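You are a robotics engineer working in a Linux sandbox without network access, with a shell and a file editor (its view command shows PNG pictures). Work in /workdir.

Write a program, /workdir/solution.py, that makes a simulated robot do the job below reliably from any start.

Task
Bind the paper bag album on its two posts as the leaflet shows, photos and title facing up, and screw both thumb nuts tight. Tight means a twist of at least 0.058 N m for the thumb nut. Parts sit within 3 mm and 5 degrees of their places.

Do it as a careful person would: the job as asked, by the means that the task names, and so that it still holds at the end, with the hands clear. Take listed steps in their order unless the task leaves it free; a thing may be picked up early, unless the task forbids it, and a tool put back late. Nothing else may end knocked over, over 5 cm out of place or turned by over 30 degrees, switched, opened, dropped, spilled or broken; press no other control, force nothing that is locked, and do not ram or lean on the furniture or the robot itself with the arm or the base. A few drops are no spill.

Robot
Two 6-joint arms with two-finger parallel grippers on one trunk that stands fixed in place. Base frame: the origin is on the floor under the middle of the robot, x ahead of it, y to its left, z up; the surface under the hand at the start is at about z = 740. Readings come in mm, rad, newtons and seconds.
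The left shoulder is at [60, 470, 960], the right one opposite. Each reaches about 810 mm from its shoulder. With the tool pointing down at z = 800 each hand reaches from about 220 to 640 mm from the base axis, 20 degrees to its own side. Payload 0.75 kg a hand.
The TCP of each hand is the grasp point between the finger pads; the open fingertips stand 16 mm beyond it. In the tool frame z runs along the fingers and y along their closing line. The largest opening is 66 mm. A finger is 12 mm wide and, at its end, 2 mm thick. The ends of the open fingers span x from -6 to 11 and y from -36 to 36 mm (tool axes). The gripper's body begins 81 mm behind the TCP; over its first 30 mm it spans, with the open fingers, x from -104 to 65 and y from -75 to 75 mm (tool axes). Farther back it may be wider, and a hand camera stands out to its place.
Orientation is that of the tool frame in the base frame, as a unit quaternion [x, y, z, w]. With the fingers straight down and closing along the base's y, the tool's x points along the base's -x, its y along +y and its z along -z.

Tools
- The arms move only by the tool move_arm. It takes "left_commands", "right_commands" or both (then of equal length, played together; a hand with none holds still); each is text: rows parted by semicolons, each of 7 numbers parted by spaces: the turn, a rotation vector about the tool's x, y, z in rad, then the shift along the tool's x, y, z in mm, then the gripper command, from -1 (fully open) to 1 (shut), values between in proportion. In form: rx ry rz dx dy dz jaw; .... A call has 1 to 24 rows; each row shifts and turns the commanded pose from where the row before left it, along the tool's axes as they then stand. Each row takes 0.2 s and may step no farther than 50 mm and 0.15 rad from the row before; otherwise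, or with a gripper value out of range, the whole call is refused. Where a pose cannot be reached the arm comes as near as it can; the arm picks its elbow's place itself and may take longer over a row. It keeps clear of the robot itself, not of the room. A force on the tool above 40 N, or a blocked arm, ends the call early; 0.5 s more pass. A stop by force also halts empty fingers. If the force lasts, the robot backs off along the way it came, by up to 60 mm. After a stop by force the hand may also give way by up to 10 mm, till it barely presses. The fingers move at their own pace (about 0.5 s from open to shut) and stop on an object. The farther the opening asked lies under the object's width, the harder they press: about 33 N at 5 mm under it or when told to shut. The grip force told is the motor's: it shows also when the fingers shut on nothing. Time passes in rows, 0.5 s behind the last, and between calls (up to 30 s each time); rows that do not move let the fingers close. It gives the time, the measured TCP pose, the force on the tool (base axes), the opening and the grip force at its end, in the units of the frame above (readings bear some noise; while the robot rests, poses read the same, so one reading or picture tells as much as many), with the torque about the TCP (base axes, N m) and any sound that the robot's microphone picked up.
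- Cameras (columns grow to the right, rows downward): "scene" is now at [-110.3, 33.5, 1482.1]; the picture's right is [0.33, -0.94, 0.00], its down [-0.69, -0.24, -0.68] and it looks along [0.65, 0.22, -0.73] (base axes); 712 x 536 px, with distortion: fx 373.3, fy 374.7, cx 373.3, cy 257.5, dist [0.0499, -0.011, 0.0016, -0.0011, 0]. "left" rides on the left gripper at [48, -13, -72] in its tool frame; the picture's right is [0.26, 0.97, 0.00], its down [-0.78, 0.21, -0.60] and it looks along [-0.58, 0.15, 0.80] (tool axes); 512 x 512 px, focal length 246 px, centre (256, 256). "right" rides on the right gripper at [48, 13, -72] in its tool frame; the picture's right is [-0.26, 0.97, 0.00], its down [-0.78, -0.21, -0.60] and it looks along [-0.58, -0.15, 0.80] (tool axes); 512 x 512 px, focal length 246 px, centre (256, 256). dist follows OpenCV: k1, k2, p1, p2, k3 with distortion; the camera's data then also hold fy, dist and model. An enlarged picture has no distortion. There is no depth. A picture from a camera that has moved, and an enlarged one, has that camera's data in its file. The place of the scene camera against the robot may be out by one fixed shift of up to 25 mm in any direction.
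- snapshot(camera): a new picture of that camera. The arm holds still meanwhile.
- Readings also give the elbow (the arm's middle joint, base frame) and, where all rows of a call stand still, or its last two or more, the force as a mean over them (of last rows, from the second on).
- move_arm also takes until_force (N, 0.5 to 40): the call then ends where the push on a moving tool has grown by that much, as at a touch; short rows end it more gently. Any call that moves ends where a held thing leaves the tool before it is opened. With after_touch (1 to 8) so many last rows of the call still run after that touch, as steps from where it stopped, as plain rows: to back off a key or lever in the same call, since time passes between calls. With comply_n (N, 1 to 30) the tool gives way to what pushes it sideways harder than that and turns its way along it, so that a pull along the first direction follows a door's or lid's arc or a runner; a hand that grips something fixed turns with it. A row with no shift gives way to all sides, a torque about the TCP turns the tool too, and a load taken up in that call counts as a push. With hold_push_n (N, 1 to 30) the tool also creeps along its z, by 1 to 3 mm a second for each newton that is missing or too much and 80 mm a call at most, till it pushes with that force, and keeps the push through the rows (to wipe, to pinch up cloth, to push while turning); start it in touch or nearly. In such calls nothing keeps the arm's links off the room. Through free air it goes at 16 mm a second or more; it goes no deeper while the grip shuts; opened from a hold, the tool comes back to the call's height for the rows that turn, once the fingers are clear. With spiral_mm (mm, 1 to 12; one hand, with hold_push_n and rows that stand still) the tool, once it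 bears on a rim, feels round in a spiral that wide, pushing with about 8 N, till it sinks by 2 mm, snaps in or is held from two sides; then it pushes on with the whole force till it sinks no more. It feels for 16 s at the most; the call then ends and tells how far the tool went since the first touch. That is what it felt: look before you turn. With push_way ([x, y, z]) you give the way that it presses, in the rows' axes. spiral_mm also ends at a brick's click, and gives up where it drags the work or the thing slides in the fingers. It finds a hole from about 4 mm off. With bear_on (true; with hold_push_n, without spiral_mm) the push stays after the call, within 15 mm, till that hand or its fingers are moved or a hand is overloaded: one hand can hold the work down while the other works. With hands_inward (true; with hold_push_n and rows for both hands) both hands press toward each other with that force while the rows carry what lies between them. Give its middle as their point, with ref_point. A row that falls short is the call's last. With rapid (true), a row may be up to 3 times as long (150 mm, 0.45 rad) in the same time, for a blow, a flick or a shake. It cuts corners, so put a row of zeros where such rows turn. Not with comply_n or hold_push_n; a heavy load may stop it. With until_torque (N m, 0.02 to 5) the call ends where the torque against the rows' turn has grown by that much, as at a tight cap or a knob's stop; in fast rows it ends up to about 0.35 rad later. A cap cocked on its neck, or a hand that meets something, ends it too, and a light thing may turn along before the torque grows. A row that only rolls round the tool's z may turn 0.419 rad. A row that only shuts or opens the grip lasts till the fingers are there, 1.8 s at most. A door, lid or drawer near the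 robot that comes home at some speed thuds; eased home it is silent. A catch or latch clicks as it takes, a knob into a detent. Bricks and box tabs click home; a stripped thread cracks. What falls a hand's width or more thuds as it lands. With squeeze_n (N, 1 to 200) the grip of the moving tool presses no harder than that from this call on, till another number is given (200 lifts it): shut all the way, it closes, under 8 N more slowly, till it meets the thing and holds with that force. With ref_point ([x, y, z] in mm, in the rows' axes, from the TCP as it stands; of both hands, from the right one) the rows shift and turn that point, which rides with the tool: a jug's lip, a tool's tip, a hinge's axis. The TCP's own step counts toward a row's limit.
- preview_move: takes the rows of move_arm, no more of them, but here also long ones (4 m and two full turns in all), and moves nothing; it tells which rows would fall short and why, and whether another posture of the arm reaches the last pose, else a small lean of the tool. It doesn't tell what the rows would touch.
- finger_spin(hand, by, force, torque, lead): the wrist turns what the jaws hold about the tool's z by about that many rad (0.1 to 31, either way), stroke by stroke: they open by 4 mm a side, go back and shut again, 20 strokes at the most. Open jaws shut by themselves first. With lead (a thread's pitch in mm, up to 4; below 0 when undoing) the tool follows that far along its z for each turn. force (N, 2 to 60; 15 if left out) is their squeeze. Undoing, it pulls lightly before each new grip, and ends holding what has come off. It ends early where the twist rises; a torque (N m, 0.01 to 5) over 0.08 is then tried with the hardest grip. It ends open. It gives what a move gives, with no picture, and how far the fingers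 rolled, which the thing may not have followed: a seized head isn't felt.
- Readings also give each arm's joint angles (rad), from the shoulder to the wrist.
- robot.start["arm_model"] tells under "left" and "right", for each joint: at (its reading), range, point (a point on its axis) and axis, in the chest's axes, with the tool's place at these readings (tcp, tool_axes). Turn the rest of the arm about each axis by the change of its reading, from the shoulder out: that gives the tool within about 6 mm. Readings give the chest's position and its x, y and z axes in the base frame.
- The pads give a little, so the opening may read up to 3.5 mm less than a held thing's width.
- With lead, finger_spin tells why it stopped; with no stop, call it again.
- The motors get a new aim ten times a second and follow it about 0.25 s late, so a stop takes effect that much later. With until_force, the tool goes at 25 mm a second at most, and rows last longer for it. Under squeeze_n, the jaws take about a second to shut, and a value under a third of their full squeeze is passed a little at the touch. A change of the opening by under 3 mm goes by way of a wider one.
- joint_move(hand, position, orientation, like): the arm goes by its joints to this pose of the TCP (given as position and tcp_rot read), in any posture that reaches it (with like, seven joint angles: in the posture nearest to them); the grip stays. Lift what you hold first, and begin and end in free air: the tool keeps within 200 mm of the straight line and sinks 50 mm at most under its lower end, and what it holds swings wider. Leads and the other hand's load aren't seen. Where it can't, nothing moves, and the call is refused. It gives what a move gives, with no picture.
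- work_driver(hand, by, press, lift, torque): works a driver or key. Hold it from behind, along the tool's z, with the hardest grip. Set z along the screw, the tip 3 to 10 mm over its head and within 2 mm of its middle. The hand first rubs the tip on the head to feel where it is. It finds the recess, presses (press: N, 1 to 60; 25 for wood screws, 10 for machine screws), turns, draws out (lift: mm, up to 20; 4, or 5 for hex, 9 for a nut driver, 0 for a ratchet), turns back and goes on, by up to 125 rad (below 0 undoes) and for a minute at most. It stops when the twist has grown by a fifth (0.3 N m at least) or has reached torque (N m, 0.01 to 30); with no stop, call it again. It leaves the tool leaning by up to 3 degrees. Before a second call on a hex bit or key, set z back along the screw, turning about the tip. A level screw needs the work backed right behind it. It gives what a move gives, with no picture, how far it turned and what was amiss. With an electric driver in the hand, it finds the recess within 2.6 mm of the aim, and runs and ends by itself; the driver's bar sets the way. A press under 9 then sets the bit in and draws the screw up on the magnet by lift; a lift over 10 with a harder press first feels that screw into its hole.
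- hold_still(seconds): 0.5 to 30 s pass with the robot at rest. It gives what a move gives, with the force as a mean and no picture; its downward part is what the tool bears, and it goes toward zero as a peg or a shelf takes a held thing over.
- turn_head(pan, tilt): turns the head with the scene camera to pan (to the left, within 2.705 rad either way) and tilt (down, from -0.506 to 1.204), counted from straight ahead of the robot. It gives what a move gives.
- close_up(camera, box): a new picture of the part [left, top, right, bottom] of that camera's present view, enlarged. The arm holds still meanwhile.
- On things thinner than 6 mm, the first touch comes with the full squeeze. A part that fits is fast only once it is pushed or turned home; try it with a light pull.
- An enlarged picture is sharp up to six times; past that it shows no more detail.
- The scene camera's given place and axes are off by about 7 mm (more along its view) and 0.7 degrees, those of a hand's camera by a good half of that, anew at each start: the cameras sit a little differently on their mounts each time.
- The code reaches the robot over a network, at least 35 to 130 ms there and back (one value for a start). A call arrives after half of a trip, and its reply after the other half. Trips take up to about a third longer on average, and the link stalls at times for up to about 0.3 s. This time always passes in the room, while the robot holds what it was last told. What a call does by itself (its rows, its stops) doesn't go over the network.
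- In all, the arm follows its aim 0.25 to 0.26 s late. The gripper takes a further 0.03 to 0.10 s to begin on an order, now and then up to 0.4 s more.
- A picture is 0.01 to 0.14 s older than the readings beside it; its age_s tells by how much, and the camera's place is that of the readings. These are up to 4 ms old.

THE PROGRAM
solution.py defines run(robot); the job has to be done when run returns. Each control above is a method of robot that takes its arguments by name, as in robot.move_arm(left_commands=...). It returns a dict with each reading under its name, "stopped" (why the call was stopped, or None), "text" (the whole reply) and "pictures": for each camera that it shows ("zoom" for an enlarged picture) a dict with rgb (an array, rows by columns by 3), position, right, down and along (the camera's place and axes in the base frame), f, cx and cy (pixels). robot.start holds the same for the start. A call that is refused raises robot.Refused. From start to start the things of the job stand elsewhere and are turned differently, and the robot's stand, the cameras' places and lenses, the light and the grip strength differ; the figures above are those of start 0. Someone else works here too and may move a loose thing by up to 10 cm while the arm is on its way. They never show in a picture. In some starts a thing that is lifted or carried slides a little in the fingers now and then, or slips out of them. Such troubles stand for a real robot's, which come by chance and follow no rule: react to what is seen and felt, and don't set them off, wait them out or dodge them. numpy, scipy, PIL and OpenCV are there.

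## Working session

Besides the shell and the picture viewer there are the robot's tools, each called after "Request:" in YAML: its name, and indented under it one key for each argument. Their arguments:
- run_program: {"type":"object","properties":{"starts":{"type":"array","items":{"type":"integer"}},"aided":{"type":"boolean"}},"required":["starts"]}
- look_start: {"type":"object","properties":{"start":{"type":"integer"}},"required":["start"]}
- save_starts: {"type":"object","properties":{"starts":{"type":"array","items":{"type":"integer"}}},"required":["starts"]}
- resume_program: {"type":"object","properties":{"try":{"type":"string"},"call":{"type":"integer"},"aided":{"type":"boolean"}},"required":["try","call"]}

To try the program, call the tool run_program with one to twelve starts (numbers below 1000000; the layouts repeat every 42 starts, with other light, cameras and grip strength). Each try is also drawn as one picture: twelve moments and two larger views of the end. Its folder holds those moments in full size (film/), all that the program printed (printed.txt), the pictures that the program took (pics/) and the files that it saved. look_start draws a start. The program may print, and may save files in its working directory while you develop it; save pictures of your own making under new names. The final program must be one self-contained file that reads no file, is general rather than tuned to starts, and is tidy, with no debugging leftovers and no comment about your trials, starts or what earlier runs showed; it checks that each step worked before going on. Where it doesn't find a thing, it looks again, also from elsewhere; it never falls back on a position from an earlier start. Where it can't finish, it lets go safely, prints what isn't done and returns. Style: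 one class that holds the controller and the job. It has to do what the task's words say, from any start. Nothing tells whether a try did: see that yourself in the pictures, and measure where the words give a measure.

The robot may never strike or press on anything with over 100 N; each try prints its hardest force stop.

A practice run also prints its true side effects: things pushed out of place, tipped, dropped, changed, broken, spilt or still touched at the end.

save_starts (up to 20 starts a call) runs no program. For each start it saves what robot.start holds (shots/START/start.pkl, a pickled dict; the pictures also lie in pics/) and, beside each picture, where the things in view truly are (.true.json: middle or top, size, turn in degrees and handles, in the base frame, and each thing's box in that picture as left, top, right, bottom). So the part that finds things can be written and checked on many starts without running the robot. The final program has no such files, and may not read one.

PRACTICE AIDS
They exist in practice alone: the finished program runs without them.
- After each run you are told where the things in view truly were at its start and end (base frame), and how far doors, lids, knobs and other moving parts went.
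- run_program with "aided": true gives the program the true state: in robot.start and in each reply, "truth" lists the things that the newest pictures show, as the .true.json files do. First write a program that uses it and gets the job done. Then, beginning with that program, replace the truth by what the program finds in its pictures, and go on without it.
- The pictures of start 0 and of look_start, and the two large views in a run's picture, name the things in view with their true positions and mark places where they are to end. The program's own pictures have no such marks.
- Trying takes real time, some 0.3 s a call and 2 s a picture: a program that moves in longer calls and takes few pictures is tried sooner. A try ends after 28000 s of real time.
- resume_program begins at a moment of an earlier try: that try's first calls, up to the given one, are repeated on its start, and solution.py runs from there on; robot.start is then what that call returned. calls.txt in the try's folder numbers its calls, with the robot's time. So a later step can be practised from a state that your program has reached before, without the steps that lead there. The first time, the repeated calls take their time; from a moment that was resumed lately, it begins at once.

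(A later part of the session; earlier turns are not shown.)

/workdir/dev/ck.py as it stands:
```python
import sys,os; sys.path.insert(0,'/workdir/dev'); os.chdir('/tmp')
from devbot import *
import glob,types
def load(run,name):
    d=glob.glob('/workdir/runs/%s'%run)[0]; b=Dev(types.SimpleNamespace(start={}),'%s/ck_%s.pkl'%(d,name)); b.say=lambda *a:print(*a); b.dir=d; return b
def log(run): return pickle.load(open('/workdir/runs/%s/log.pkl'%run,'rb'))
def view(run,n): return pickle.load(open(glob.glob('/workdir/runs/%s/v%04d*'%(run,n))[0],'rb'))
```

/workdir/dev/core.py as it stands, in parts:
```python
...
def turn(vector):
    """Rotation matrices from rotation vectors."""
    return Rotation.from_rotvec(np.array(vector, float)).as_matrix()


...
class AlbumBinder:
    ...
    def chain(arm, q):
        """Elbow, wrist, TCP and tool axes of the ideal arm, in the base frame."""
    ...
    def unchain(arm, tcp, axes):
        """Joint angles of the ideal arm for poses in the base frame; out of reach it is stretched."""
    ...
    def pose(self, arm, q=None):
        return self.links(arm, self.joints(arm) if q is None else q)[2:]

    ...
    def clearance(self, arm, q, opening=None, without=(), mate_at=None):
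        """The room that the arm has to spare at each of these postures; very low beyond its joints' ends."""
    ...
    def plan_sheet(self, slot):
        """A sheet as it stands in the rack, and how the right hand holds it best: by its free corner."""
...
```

```bash
cd /workdir; cat > /tmp/a.py <<'E'
import sys,re; sys.path.insert(0,'/workdir/dev')
from ck import *
for d in sorted(glob.glob('/workdir/runs/033_start*')):
    out=[]; f=0; F=0
    for l in open(d+'/out.txt'):
        if 'STEP bind_sheet' in l and ', 0)' in l: f=1
        if f and 'jaws 0' in l: F=l.split()[5]
        if f and 'holes fit' in l:
            v=list(map(float,re.findall(r'-?\d+\.\d*',l))); out.append('%.0f%s'%(np.degrees((v[5]-v[2])/70),'?' if v[0]<.3 else '')); f=0
    print(d[-2:],F,*out,end=' | ')
print()
L=log('033_start62'); b=load('033_start62','bind_strip4'); arm=b.right; sheet,grip=b.plan_sheet(0); arm.held=grip; del b.things['sheet0']
for n,c,k,r,A in L[116:122]:
    if c=='move_arm':
        q=np.array(r['right_joint angles'])[[0,1,3,4,5,6]]; p,R=b.pose(arm,q); print(n,r['t'],len(k['right_commands'].split(';')),q,p,'g in sheet',(R@grip.axes)[2]*-1,r['right_grip_width'],r['right_ft_force'])
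aim=L[118][4][1][0]; _,_,p,R=b.chain(arm,aim); qs=[]
for n,c,k,r,A in L[119:121]:
    for row in k['right_commands'].split(';'):
        v=np.array(row.split(),float); p=p+R@v[3:6]; R=R@turn(v[:3]); qs.append(b.unchain(arm,p,R))
for q in qs[::3]:
    p,R=b.pose(arm,q); print(p.round(),((R@grip.axes)[2]*-1).round(1),b.clearance(arm,q,7).round(),end=';')
E
python3 /tmp/a.py | cut -c1-900
```

```text
42 25.1 -20? | 45 24.3 -2? | 47 20.8 2 -0 -0 -0 -0 | 51 20.1 -0 -0 -0 -0 0 | 58 27.4 0 0 0 0 1 | 59 28.6 -0 -0 -0 0 -0 | 62 20.9 -1 5? | 64 33.0 -10 -5 -2 -0 0 | 66 32.9 0 1 1 7 1 | 69 32.7 -0 -0 3 0 | 75 33.3 -0 -0 -0 -0 -0 | 82 32.9 -0 -0 -0 -0 -0 | 
117 168.4 1 [0.   0.36 2.33 1.29 1.21 0.55] [-117.73 -277.6   867.77] g in sheet [-0.  1. -0.] 7.0 [0.8, -0.5, 3.3]
118 169.8 4 [0.   0.26 2.33 1.25 1.23 0.66] [-116.11 -278.42  897.07] g in sheet [0.   1.   0.01] 6.8 [0.3, 0.3, -6.4]
119 171.7 6 [ 0.   -0.04  2.23  1.13  1.36  1.05] [-117.98 -277.85 1006.85] g in sheet [-0.  1.  0.] 6.8 [0.6, -0.8, -5.1]
120 177.8 24 [ 0.64 -0.15  2.39 -0.57  1.63  0.88] [-244.02 -455.22  947.58] g in sheet [ 0.53  0.43 -0.73] 29.2 [7.6, 3.0, 11.1]
121 183.1 24 [ 0.95  0.69  1.94 -2.63  1.11  1.27] [  0.19 -63.58 884.49] g in sheet [ 0.   0.1 -1. ] 6.8 [-3.2, -4.0, 4.5]
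[-121. -277.  907.] [0.  1.  0.1] [16.];[-164. -283.  895.] [0.3 1.  0.1] [5.];[-193. -304.  887.] [0.5 0.9 0.2] [2.];[-209. -335.  886.] [0.7 0.7 0.1] [-2.];[-239. -367.  872.] [ 0.8  0.6 -0. ] [-14.];[-261. -404.  865.] [ 0.8  0.5 -0.2] [-27.];[-270. -443.  870.] [ 0.8  0.4 -0.4] [-34.];[-268. -451.  844.] [ 0.6  0.5 -0.6] [-43.];[-224. -456.  836.] [ 0.5  0.4 -0.8] [-0.];[-161. -450.  846.] [ 0.5  0.2 -0.9] [20.];[-101. -422.  858.] [ 0.4  0.  -0.9] [1.];[ -50. -372.  868.] [ 0.3 -0.1 -1. ] [-0.];[ -15. -306.  872.] [ 0.2 -0.1 -1. ] [-6.];[  -1. -228.  867.] [ 0.1 -0.1 -1. ] [-7.];[  -8. -148.  851.] [ 0. -0. -1.] [-7.];[-23. -73. 823.] [-0.   0.1 -1. ] [-16.];
```

```bash
cd /workdir
for s in 47 64 82 66 69; do echo == $s; grep -E 'TROUBLE|NOT THERE|MISSED|STEP (fas|bind_strip)|nut height|stroke' runs/033_start$s/out.txt | sed 's/RuntimeError//; s/ real.*//; s/STEP //' | cut -c1-110 | grep -v -E 'bind_strip \(., 0' | head -14 | tr '\n' ';'; echo; done
```

```text
== 47
287 fasten (1, 0) t 437.0;316   stroke left 45 [ 0.67 -0.18 -0.72];823   nut height 847.4874243380776 [0.4];823 TROUBLE ('a nut did not come tight') fasten:1771;825 fasten (1, 1) t 1594.5;828   nut height 846.9852461276383 [0.49];828   stroke left 45 [ 0.67 -0.18 -0.72];1088   nut height 848.6637499840706 [0.39];1088 fasten (0, 0) t 2080.5;1093   NOT THERE;1093 TROUBLE KeyError('yaw') carry:1592 < fetch:1608 < fasten:1764;1096 fasten (0, 1) t 2100.1;1099   nut height None [0.13];1134   stroke left 90 [ 0.59  0.   -0.81];
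== 64
132 TROUBLE ('a part slipped out of the left hand') send:399 < follow:420 < glide:435 < take:1559 < carry:1592;137 bind_strip (3, 1) t 209.7;211 TROUBLE ('a part slipped out of the left hand') send:399 < follow:420 < glide:435 < take:1559 < carry:1592;215 bind_strip (2, 1) t 330.7;341 fasten (1, 0) t 517.1;356 TROUBLE ('a part slipped out of the left hand') send:399 < follow:420 < travel:813 < set_nut:1672 < fasten;360 fasten (1, 1) t 555.0;363   nut height None [0.16];416   stroke left 45 [ 0.57 -0.15 -0.81];718   nut height 847.9101031373879 [0.39];718 fasten (0, 0) t 1264.5;830 TROUBLE ('a nut did not go onto its post') set_nut:1687 < fasten:1765;840 fasten (0, 1) t 1396.5;843   nut height None [0.18];
== 82
277 fasten (1, 0) t 429.1;303   stroke right 45 [ 0.24  0.65 -0.72];573   nut height 849.2678620714178 [0.52];573 fasten (0, 0) t 1119.8;716 TROUBLE ('no loose nut was found within reach') fetch:1607 < fasten:1764;718 fasten (0, 1) t 1361.7;722   nut height None [0.18];778 TROUBLE ('no loose nut was found within reach') fetch:1607 < fasten:1764;780 fasten (0, 2) t 1469.2;783   nut height None [0.13];936 TROUBLE ('a nut did not go onto its post') set_nut:1687 < fasten:1765;946 fasten (0, 3) t 1683.6;950   nut height None [0.17];1015   stroke right 90 [-0.    0.59 -0.81];
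== 66
267 fasten (1, 0) t 400.1;290   stroke left 90 [ 0.34  0.06 -0.94];527   nut height 849.0913460415743 [0.39];527 fasten (0, 0) t 901.9;527 TROUBLE ('no loose nut was found within reach') fetch:1607 < fasten:1764;529 fasten (0, 1) t 915.0;532   nut height None [0.17];532 TROUBLE ('no loose nut was found within reach') fetch:1607 < fasten:1764;535 fasten (0, 2) t 932.9;538   nut height None [0.18];538 TROUBLE ('no loose nut was found within reach') fetch:1607 < fasten:1764;541 fasten (0, 3) t 950.1;544   nut height None [0.17];544 TROUBLE ('no loose nut was found within reach') fetch:1607 < fasten:1764;
== 69
249   MISSED;274   MISSED;321   MISSED;348   MISSED;385   MISSED;420   MISSED;443   MISSED;451 TROUBLE ('the left arm was stopped on its way') travel:814 < look_at:1221 < search:1247 < fetch:1604 < bin;453 bind_strip (1, 1) t 776.4;488 TROUBLE ('no loose strip was found within reach') fetch:1607 < bind_strip:1629;490 bind_strip (1, 2) t 855.1;515   MISSED;517 TROUBLE ('the right arm was stopped on its way') travel:814 < park:818 < survey:1160 < search:1244 < fetch;520 bind_strip (1, 3) t 905.1;
```

```bash
cd /workdir; ls; wc -l src/*; ls dev; cat src/00_head.py src/05_init.py src/10_arm.py
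```

```text
dev
out.txt
pics
runs
shots
solution.py
src
start0
   112 src/00_head.py
    29 src/05_init.py
   204 src/10_arm.py
   221 src/20_see.py
   212 src/30_plan.py
   195 src/40_match.py
   235 src/45_survey.py
   118 src/50_grip.py
    61 src/60_hold.py
   109 src/70_sheets.py
   128 src/75_loose.py
   135 src/80_nuts.py
    72 src/90_job.py
  1831 total
__pycache__
build.py
cam0.py
ck.py
core.py
d24.py
devbot.py
dry.py
dry2.py
ed.py
exp_stack.py
feas.py
full.py
jl.py
kin.py
lib0.py
loc.py
mock.py
mont.py
ov.py
show.py
sv.py
"""Binds a paper bag album on its two posts with a two-armed robot.

All places are in mm in the board's frame: x and y from the middle of the
cutting board, z as in the robot's base frame.
"""
from types import SimpleNamespace

import cv2
import numpy as np
from scipy.spatial.transform import Rotation

X, Y, Z = np.eye(3)
DOWN = np.diag([-1.0, 1.0, -1.0])

# The arms.
UPPER_ARM, FOREARM, HAND = np.array([59.55, 0.0, 300.0]), 300.0, 199.7
JOINT_LOW = np.array([-3.0, -1.7, 0.42, -2.98, 0.25, -2.98])
JOINT_HIGH = np.array([3.0, 1.2, 2.9, 2.98, 2.12, 2.98])
OPENING = 66.0

# What is estimated for each arm: joint offsets, sag under weight, the camera's seat,
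# the board's place and turn, and small joint offsets that hold only nearby.
OFFSET, SAG, SEAT, SEAT_TURN = slice(0, 6), slice(6, 10), slice(10, 13), slice(13, 16)
ORIGIN, YAW, NEARBY = slice(16, 19), 19, slice(20, 26)
SPREAD = np.r_[0.016, 0.008, 0.01, 0.04, 0.025, 0.045, [0.002] * 4, [4.0] * 3, [0.006] * 3,
               15.0, 15.0, 1.0, 0.01, [0.0009] * 6]

# The board and the grid printed on it, whose lines stray a little from their pitch.
TABLE, MAT, BOARD = 740.0, 758.0, np.array([165.0, 345.0])
PITCH, GRID = 25.4, np.array([0.0, 12.7])
STRAY = np.zeros((2, 41))
STRAY[0, 14:27] = [-.18, .03, .03, .08, -.13, .13, .15, .14, -.02, .19, -.18, -.18, -.36]
STRAY[1, 7:33] = [-.07, .12, -.33, -.22, -.02, .2, -.13, .02, .24, .46, -.14, .01, .21,
                  -.16, -.34, .06, -.31, -.09, -.21, .11, -.03, .17, -.07, .16, .01, .21]
#CONST

Trouble = RuntimeError


def turn(vector):
    """Rotation matrices from rotation vectors."""
    return Rotation.from_rotvec(np.array(vector, float)).as_matrix()


def turn_of(matrix):
    """Rotation vectors from rotation matrices."""
    return Rotation.from_matrix(np.array(matrix)).as_rotvec()


def about(axis, angle):
    """Rotation matrices about a unit axis, for an angle or an array of angles."""
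    k = np.cross(np.eye(3), axis)
    angle = np.asarray(angle, float)[..., None, None]
    return np.eye(3) + np.sin(angle) * k + (1 - np.cos(angle)) * (k @ k)


def norm(vector):
    return np.linalg.norm(vector, axis=-1)


def unit(vector):
    return vector / norm(vector)[..., None]


def apply(matrix, vector):
    return np.einsum('...ij,...j->...i', matrix, vector)


def lattice(*axes):
    """All combinations of the given values, one to a row."""
    return np.stack(np.meshgrid(*axes, indexing='ij'), -1).reshape(-1, len(axes)).astype(float)


def project(view, points):
    local = (np.asarray(points, float) - view.p) @ view.R
    return local[..., :2] / np.maximum(local[..., 2:], 1e-3) * view.f + view.c


def rays(view, pixels):
    flat = (np.asarray(pixels, float) - view.c) / view.f
    return np.concatenate([flat, np.ones_like(flat[..., :1])], -1) @ view.R.T


def at_height(view, pixels, z):
    """Where the rays through these pixels meet a level plane."""
    way = rays(view, pixels)
    return view.p + way * ((z - view.p[2]) / np.minimum(way[..., 2:], -1e-6))


def in_view(view, points, margin=0):
    pixels = project(view, points)
    size = np.array(view.rgb.shape[1::-1])
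    ahead = (np.asarray(points) - view.p) @ view.R[:, 2] > 5
    return ahead & (pixels > margin).all(-1) & (pixels < size - 1 - margin).all(-1)


def flatten(view, image, corner, across, down, size, how=cv2.INTER_LINEAR):
    """The picture as it lies on a plane: pixel (i, j) shows corner + i * across + j * down."""
    lens = np.array([[view.f, 0, view.c[0]], [0, view.f, view.c[1]], [0, 0, 1]])
    matrix = lens @ view.R.T @ np.stack([across, down, np.asarray(corner) - view.p], 1)
    return cv2.warpPerspective(image, matrix, tuple(int(n) for n in size), flags=how | cv2.WARP_INVERSE_MAP)


def changed(thing, **values):
    return SimpleNamespace(**{**vars(thing), **values})


def shrunk(view, factor):
    """The same view with a coarser picture."""
    rgb = cv2.resize(view.rgb, None, fx=1 / factor, fy=1 / factor, interpolation=cv2.INTER_AREA)
    return changed(view, rgb=rgb, f=view.f / factor, c=(view.c + 0.5) / factor - 0.5, edges=None)
#FUNC
# What is fixed on the board: the rack's slots, the nest's outline and the two rails.
SLOTS, RACK, NEST = (-118.0, -60.0, -2.0, 56.0, 117.0), -235.0, ((-26, 106), (-72, 72))
ALBUM, RAILS, RAIL_ENDS = ((-18, 98), (-64, 64)), (8.0, 102.0), (141, 330)
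#FUNC
def standing(slot):
    """A box round the sheet in a slot of the rack."""
    return block((SLOTS[slot] - 5, SLOTS[slot] + 5), (RACK - 57, RACK + 57), 886 if slot == 4 else 880)
class Part:
    def __init__(self, robot):
        self.robot, self.now = robot, robot.start
        self.left, self.right = self.arms = self.new_arm('left'), self.new_arm('right')
        self.things, self.loose, self.top, self.caution = {}, {}, 807.0, 1.0
        self.head, self.slots, self.drawn, self.numbers = None, None, None, iter(range(10 ** 6))
        self.chance, self.misses = np.random.default_rng(0), 0
        self.posts = np.array([[5.0, 52.0, TIPS], [75.0, 52.0, TIPS]])

    def furnish(self, origin):
        """Enters what stands at a fixed place on and round the board."""
        self.things.update(table=block((-900, 900), (-1200, 1200), TABLE), board=box([0, 0, MAT - 20], [*BOARD, 20]),
                           stand=block((-900, 178 - origin[0]), (-1200, 1200), 835), nest=block(*NEST, 811))
        heights = (TABLE, 752, 768, 790, 815, 845, 885, 940, 1010)
        for i, (foot, top) in enumerate(zip(heights, heights[1:])):
            self.things['leaflet%d' % i] = block((209 + 0.56 * (foot - TABLE), 600), (-420, 420), top)
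        for i, (post, x) in enumerate(zip(self.posts, RAILS)):
            self.things['post%d' % i] = box(post - 25 * Z, [3, 3, 25])
            self.things['rail%d' % i] = block((x - 4, x + 4), RAIL_ENDS, 768)
        for i, x in enumerate(SLOTS):
            self.things['slot%d' % i] = block((x - 11, x + 11), (RACK - 63, RACK + 63), 777)
            self.things['sheet%d' % i] = standing(i)
class Part:
    # ------------------------------------------------------------------ the arms

    def new_arm(self, name):
        start = self.robot.start
        arm = SimpleNamespace(
            name=name, side=-1.0 if name == 'left' else 1.0,
            shoulder=np.array(start['arm_model'][name]['point'][1]) + np.round(start['chest position']),
            state=np.zeros(26), doubt=np.diag(SPREAD ** 2), aim=None,
            trim=np.zeros((2, 6)), jaw=-1.0, held=None, gripped=0.0, best_score=0.0)
        arm.state[SAG] = 0.003
        arm.fixed_at = self.joints(arm)
        _, _, tcp, axes = self.chain(arm, arm.fixed_at)
        view = self.view_of(start['pictures'][name])
        arm.camera = changed(view, p=(view.p - tcp) @ axes, R=axes.T @ view.R, mat_tint=np.zeros(2))
        return arm

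    def call(self, control, **arguments):
        reply = getattr(self.robot, control)(**arguments)
        if 'left_position' in reply:
            self.now = reply
        return reply

    @staticmethod
    def chain(arm, q):
        """Elbow, wrist, TCP and tool axes of the ideal arm, in the base frame."""
        q = np.asarray(q)
        waist = about(Z, arm.side * q[..., 0])
        elbow = arm.shoulder + waist @ about(Y, q[..., 1]) @ UPPER_ARM
        fore = waist @ about(Y, q[..., 1] + q[..., 2])
        wrist = elbow + FOREARM * fore[..., 2]
        axes = fore @ about(Z, arm.side * q[..., 3]) @ about(Y, q[..., 4]) @ about(Z, arm.side * q[..., 5])
        return elbow, wrist, wrist + HAND * axes[..., 2], axes

    @staticmethod
    def unchain(arm, tcp, axes):
        """Joint angles of the ideal arm for poses in the base frame; out of reach it is stretched."""
        wrist = tcp - HAND * axes[..., 2] - arm.shoulder
        upper, crook = norm(UPPER_ARM), np.arctan2(UPPER_ARM[0], UPPER_ARM[2])
        heading = np.arctan2(wrist[..., 1], wrist[..., 0])
        bend = np.arccos(np.clip((norm(wrist) ** 2 - upper ** 2 - FOREARM ** 2) / (2 * upper * FOREARM), -1, 1))
        lean = (np.arctan2(norm(wrist[..., :2]), wrist[..., 2])
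                - np.arctan2(FOREARM * np.sin(bend), upper + FOREARM * np.cos(bend)))
        rest = about(Y, -lean - bend) @ about(Z, -heading) @ axes
        return np.stack([arm.side * heading, lean - crook, bend + crook,
                         arm.side * np.arctan2(rest[..., 1, 2], rest[..., 0, 2]),
                         np.arccos(np.clip(rest[..., 2, 2], -1, 1)),
                         arm.side * np.arctan2(rest[..., 2, 1], -rest[..., 2, 0])], -1)

    @staticmethod
    def weights(arm, q):
        """How hard gravity turns the shoulder, the elbow and the first two wrist joints; about 1 at most."""
        fore = q[..., 1] + q[..., 2]
        pitch = np.sin(fore) * np.cos(q[..., 4]) * np.cos(q[..., 3]) + np.cos(fore) * np.sin(q[..., 4])
        hand = np.sin(fore) * np.cos(q[..., 4]) + np.cos(fore) * np.sin(q[..., 4]) * np.cos(q[..., 3])
        elbow = 0.8 * np.sin(fore) + 0.2 * hand
        return np.stack([0.6 * np.sin(q[..., 1] + 0.2) + 0.4 * elbow, elbow,
                         -np.sin(fore) * np.sin(q[..., 4]) * np.sin(q[..., 3]), pitch], -1)

    def joints(self, arm):
        """The joint readings, refined by the finer reading of the TCP's place."""
        q = np.array(self.now[arm.name + '_joint angles'])[[0, 1, 3, 4, 5, 6]]
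        tcp = self.chain(arm, q + np.vstack([np.zeros(6), 1e-5 * np.eye(6)]))[2]
        slope = (tcp[1:] - tcp[0]).T / 1e-5
        miss = self.now[arm.name + '_position'] - tcp[0]
        return q + slope.T @ np.linalg.solve(slope @ slope.T + 300.0 ** 2 * np.eye(3), miss)

    def bending(self, arm, q, state):
        """What the true joint angles have beyond those that are read."""
        extra = state[..., OFFSET] + state[..., NEARBY] + 0 * q
        extra[..., 1:5] += state[..., SAG] * self.weights(arm, q)
        return extra

    def links(self, arm, q, state=None):
        """The true elbow, wrist, TCP and tool axes at these readings, in the board's frame."""
        state = arm.state if state is None else state
        *points, axes = self.chain(arm, q + self.bending(arm, q, state))
        back = about(Z, -state[..., YAW])
        return [apply(back, point - state[..., ORIGIN]) for point in points] + [back @ axes]

    def pose(self, arm, q=None):
        return self.links(arm, self.joints(arm) if q is None else q)[2:]

    def solve(self, arm, tcp, axes):
        """The readings at which the tool truly has these poses."""
        forth = about(Z, arm.state[YAW])
        q = self.unchain(arm, apply(forth, np.asarray(tcp, float)) + arm.state[ORIGIN], forth @ axes)
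        return q - self.bending(arm, q - arm.state[OFFSET], arm.state)

    def lag(self, arm, q, way):
        """How far each joint comes to rest from its command, by the way it last moved; 0 for one at ease."""
        weight = np.r_[0.0, self.weights(arm, q), 0.0]
        sag = np.array([0, 28, 9, 8, 5, 0]) * weight + [0, 6, 0, 0, 0, 0]
        band = np.array([3.1, 7, 7, 2, 4.3, 3.3]) + np.array([0, 18, 2, 2, 0, 0]) * abs(weight)
        return (sag - way * band) / 1000 + arm.trim.mean(0) + way * (arm.trim[0] - arm.trim[1]) / 2

    def take_up(self, arm):
        """Commands the pose where the arm stands, so that its command is known again."""
        q = self.joints(arm)
        arm.aim = q - self.lag(arm, q, 0)
        _, _, tcp, axes = self.chain(arm, arm.aim)
        try:
            self.call('joint_move', hand=arm.name, position=tcp.tolist(),
                      orientation=Rotation.from_matrix(axes).as_quat().tolist(), like=np.insert(arm.aim, 2, 0).tolist())
        except self.robot.Refused:
            arm.aim = q

    def send(self, arm, aims, jaws=None, **options):
        """Plays joint commands as rows of the tool; tells whether all of them were played."""
        jaws = [arm.jaw] * len(aims) if jaws is None else jaws
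        rows, last = [], arm.aim
        for aim, jaw in zip(aims, jaws):
            _, _, ends, axes = self.chain(arm, np.array([last, aim]))
            count = int(max(norm(ends[1] - ends[0]) / 47, norm(turn_of(axes[0].T @ axes[1])) / 0.14)) + 1
            steps = np.linspace(last, aim, count + 1)
            _, _, tcp, axes = self.chain(arm, steps)
            for i in range(count):
                row = [*turn_of(axes[i].T @ axes[i + 1]), *((tcp[i + 1] - tcp[i]) @ axes[i]), jaw]
                rows.append((' '.join('%.6f' % value for value in row), steps[i + 1], jaw))
            last = aim
        for first in range(0, len(rows), 24):
            some = rows[first:first + 24]
            reply = self.call('move_arm', **{arm.name + '_commands': ';'.join(row[0] for row in some)}, **options)
            _, arm.aim, arm.jaw = some[-1]
            short = reply['stopped'] or 'out of reach' in reply['text']
            if short:
                self.take_up(arm)
            if arm.held is not None and self.width(arm) < 0.4 * arm.gripped:
                arm.held = None
                raise Trouble('a part slipped out of the %s hand' % arm.name)
            if short:
                return False
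        return True

    def follow(self, arm, path, pace=1.0, jaw=None, learn=True, **options):
        """Moves along finely spaced joint readings, leading each joint by its lag."""
        path = np.vstack([self.joints(arm), path])
        _, _, tcp, axes = self.chain(arm, path)
        cost = np.max([norm(np.diff(tcp, axis=0)) / 35, abs(np.diff(path, axis=0)).max(1) / 0.14,
                       norm(turn_of(axes[:-1].transpose(0, 2, 1) @ axes[1:])) / 0.11], 0)
        cost = np.r_[0, np.cumsum(cost + 1e-9)] / pace
        count = int(cost[-1]) + 1
        shares = np.r_[0.4, np.ones(count - 1), 0.4] if count > 1 else np.ones(1)
        marks = np.cumsum(shares) / shares.sum() * cost[-1]
        points = np.stack([np.interp(marks, cost, joint) for joint in path.T], 1)
        aims, last, way = [], path[0], np.zeros(6)
        for point in points:
            moves = abs(point - last) > 4e-4
            way, last = np.where(moves, np.sign(point - last), way), np.where(moves, point, last)
            aims.append(point - self.lag(arm, point, way))
        done = self.send(arm, aims, None if jaw is None else [jaw] * len(aims), **options)
        if done and learn:
            miss = np.clip(self.joints(arm) - points[-1], -0.015, 0.015) * abs(way)
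            arm.trim[(way < 0).astype(int), np.arange(6)] += np.array([0.2, 0.3, 0.15, 0.1, 0.1, 0.1]) * miss
            arm.trim = np.clip(arm.trim, -0.02, 0.02)
        return done

    def line(self, arm, start, end, count=24):
        """Joint readings along the straight way between two poses."""
        share = np.linspace(0, 1, count + 1)[1:, None]
        axes = start[1] @ turn(share * turn_of(start[1].T @ end[1]))
        return self.solve(arm, start[0] + share * (np.asarray(end[0]) - start[0]), axes)

    def glide(self, arm, tcp, axes=None, **options):
        start = self.pose(arm)
        return self.follow(arm, self.line(arm, start, (tcp, start[1] if axes is None else axes)), **options)

    def slopes(self, arm, point):
        """The joints, a point that rides with the tool, the tool's axes, and how both follow each joint."""
        q = self.joints(arm)
        places, frames = self.pose(arm, q + np.vstack([np.zeros(6), 1e-5 * np.eye(6)]))
        places = places + frames @ point
        return q, places[0], frames[0], np.hstack([places[1:] - places[0], turn_of(frames[1:] @ frames[0].T)]).T / 1e-5

    def settle(self, arm, goal, axes, point, within=0.7, above=(-1.0, 1.0), slant=(0.025, 0.025, 0.012), tries=6):
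        """Brings a point that rides with the tool to where the shoulder alone would lower it onto a goal.

        It ends between the given heights above the goal; what is left of the error sideways is given back.
        """
        for attempt in range(tries + 1):
            q, place, now, slope = self.slopes(arm, point)
            fall, height = slope[:3, 1] / slope[2, 1], place[2] - goal[2]
            aside, skew = goal + height * fall - place, turn_of(axes @ now.T)
            square, level = (abs(skew) < slant).all(), above[0] < height < above[1]
            if norm(aside) < within and square and level or attempt == tries:
                return norm(aside)
            if square:
                step = np.r_[np.linalg.solve(slope[:3, :3], aside), np.zeros(3)]
            else:
                step = np.linalg.solve(slope, np.r_[aside, skew])
            landing = height + slope[2] @ step - slope[2, 1] * step[1]
            step[1] = 0 if above[0] < landing < above[1] else (np.mean(above) - landing) / slope[2, 1]
            step[[0, 2]] *= norm(slope[:2, [0, 2]].T) * abs(step[[0, 2]]) > 0.55 * within
            self.follow(arm, [q + step])

    def sink(self, arm, point, depth, rows=3, **options):
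        """Lowers the tool by the shoulder alone, which leaves the other joints where they stick."""
        q, _, _, slope = self.slopes(arm, point)
        step = -depth / slope[2, 1] * np.eye(6)[1]
        return self.send(arm, np.linspace(q, q + step, rows + 1)[1:] - self.lag(arm, q, np.sign(step)), **options)

    def set_jaws(self, arm, width, rows=3, **options):
        self.send(arm, [arm.aim] * rows, [1 - 2 * width / OPENING] * rows, **options)
        return self.now[arm.name + '_grip_width']
```

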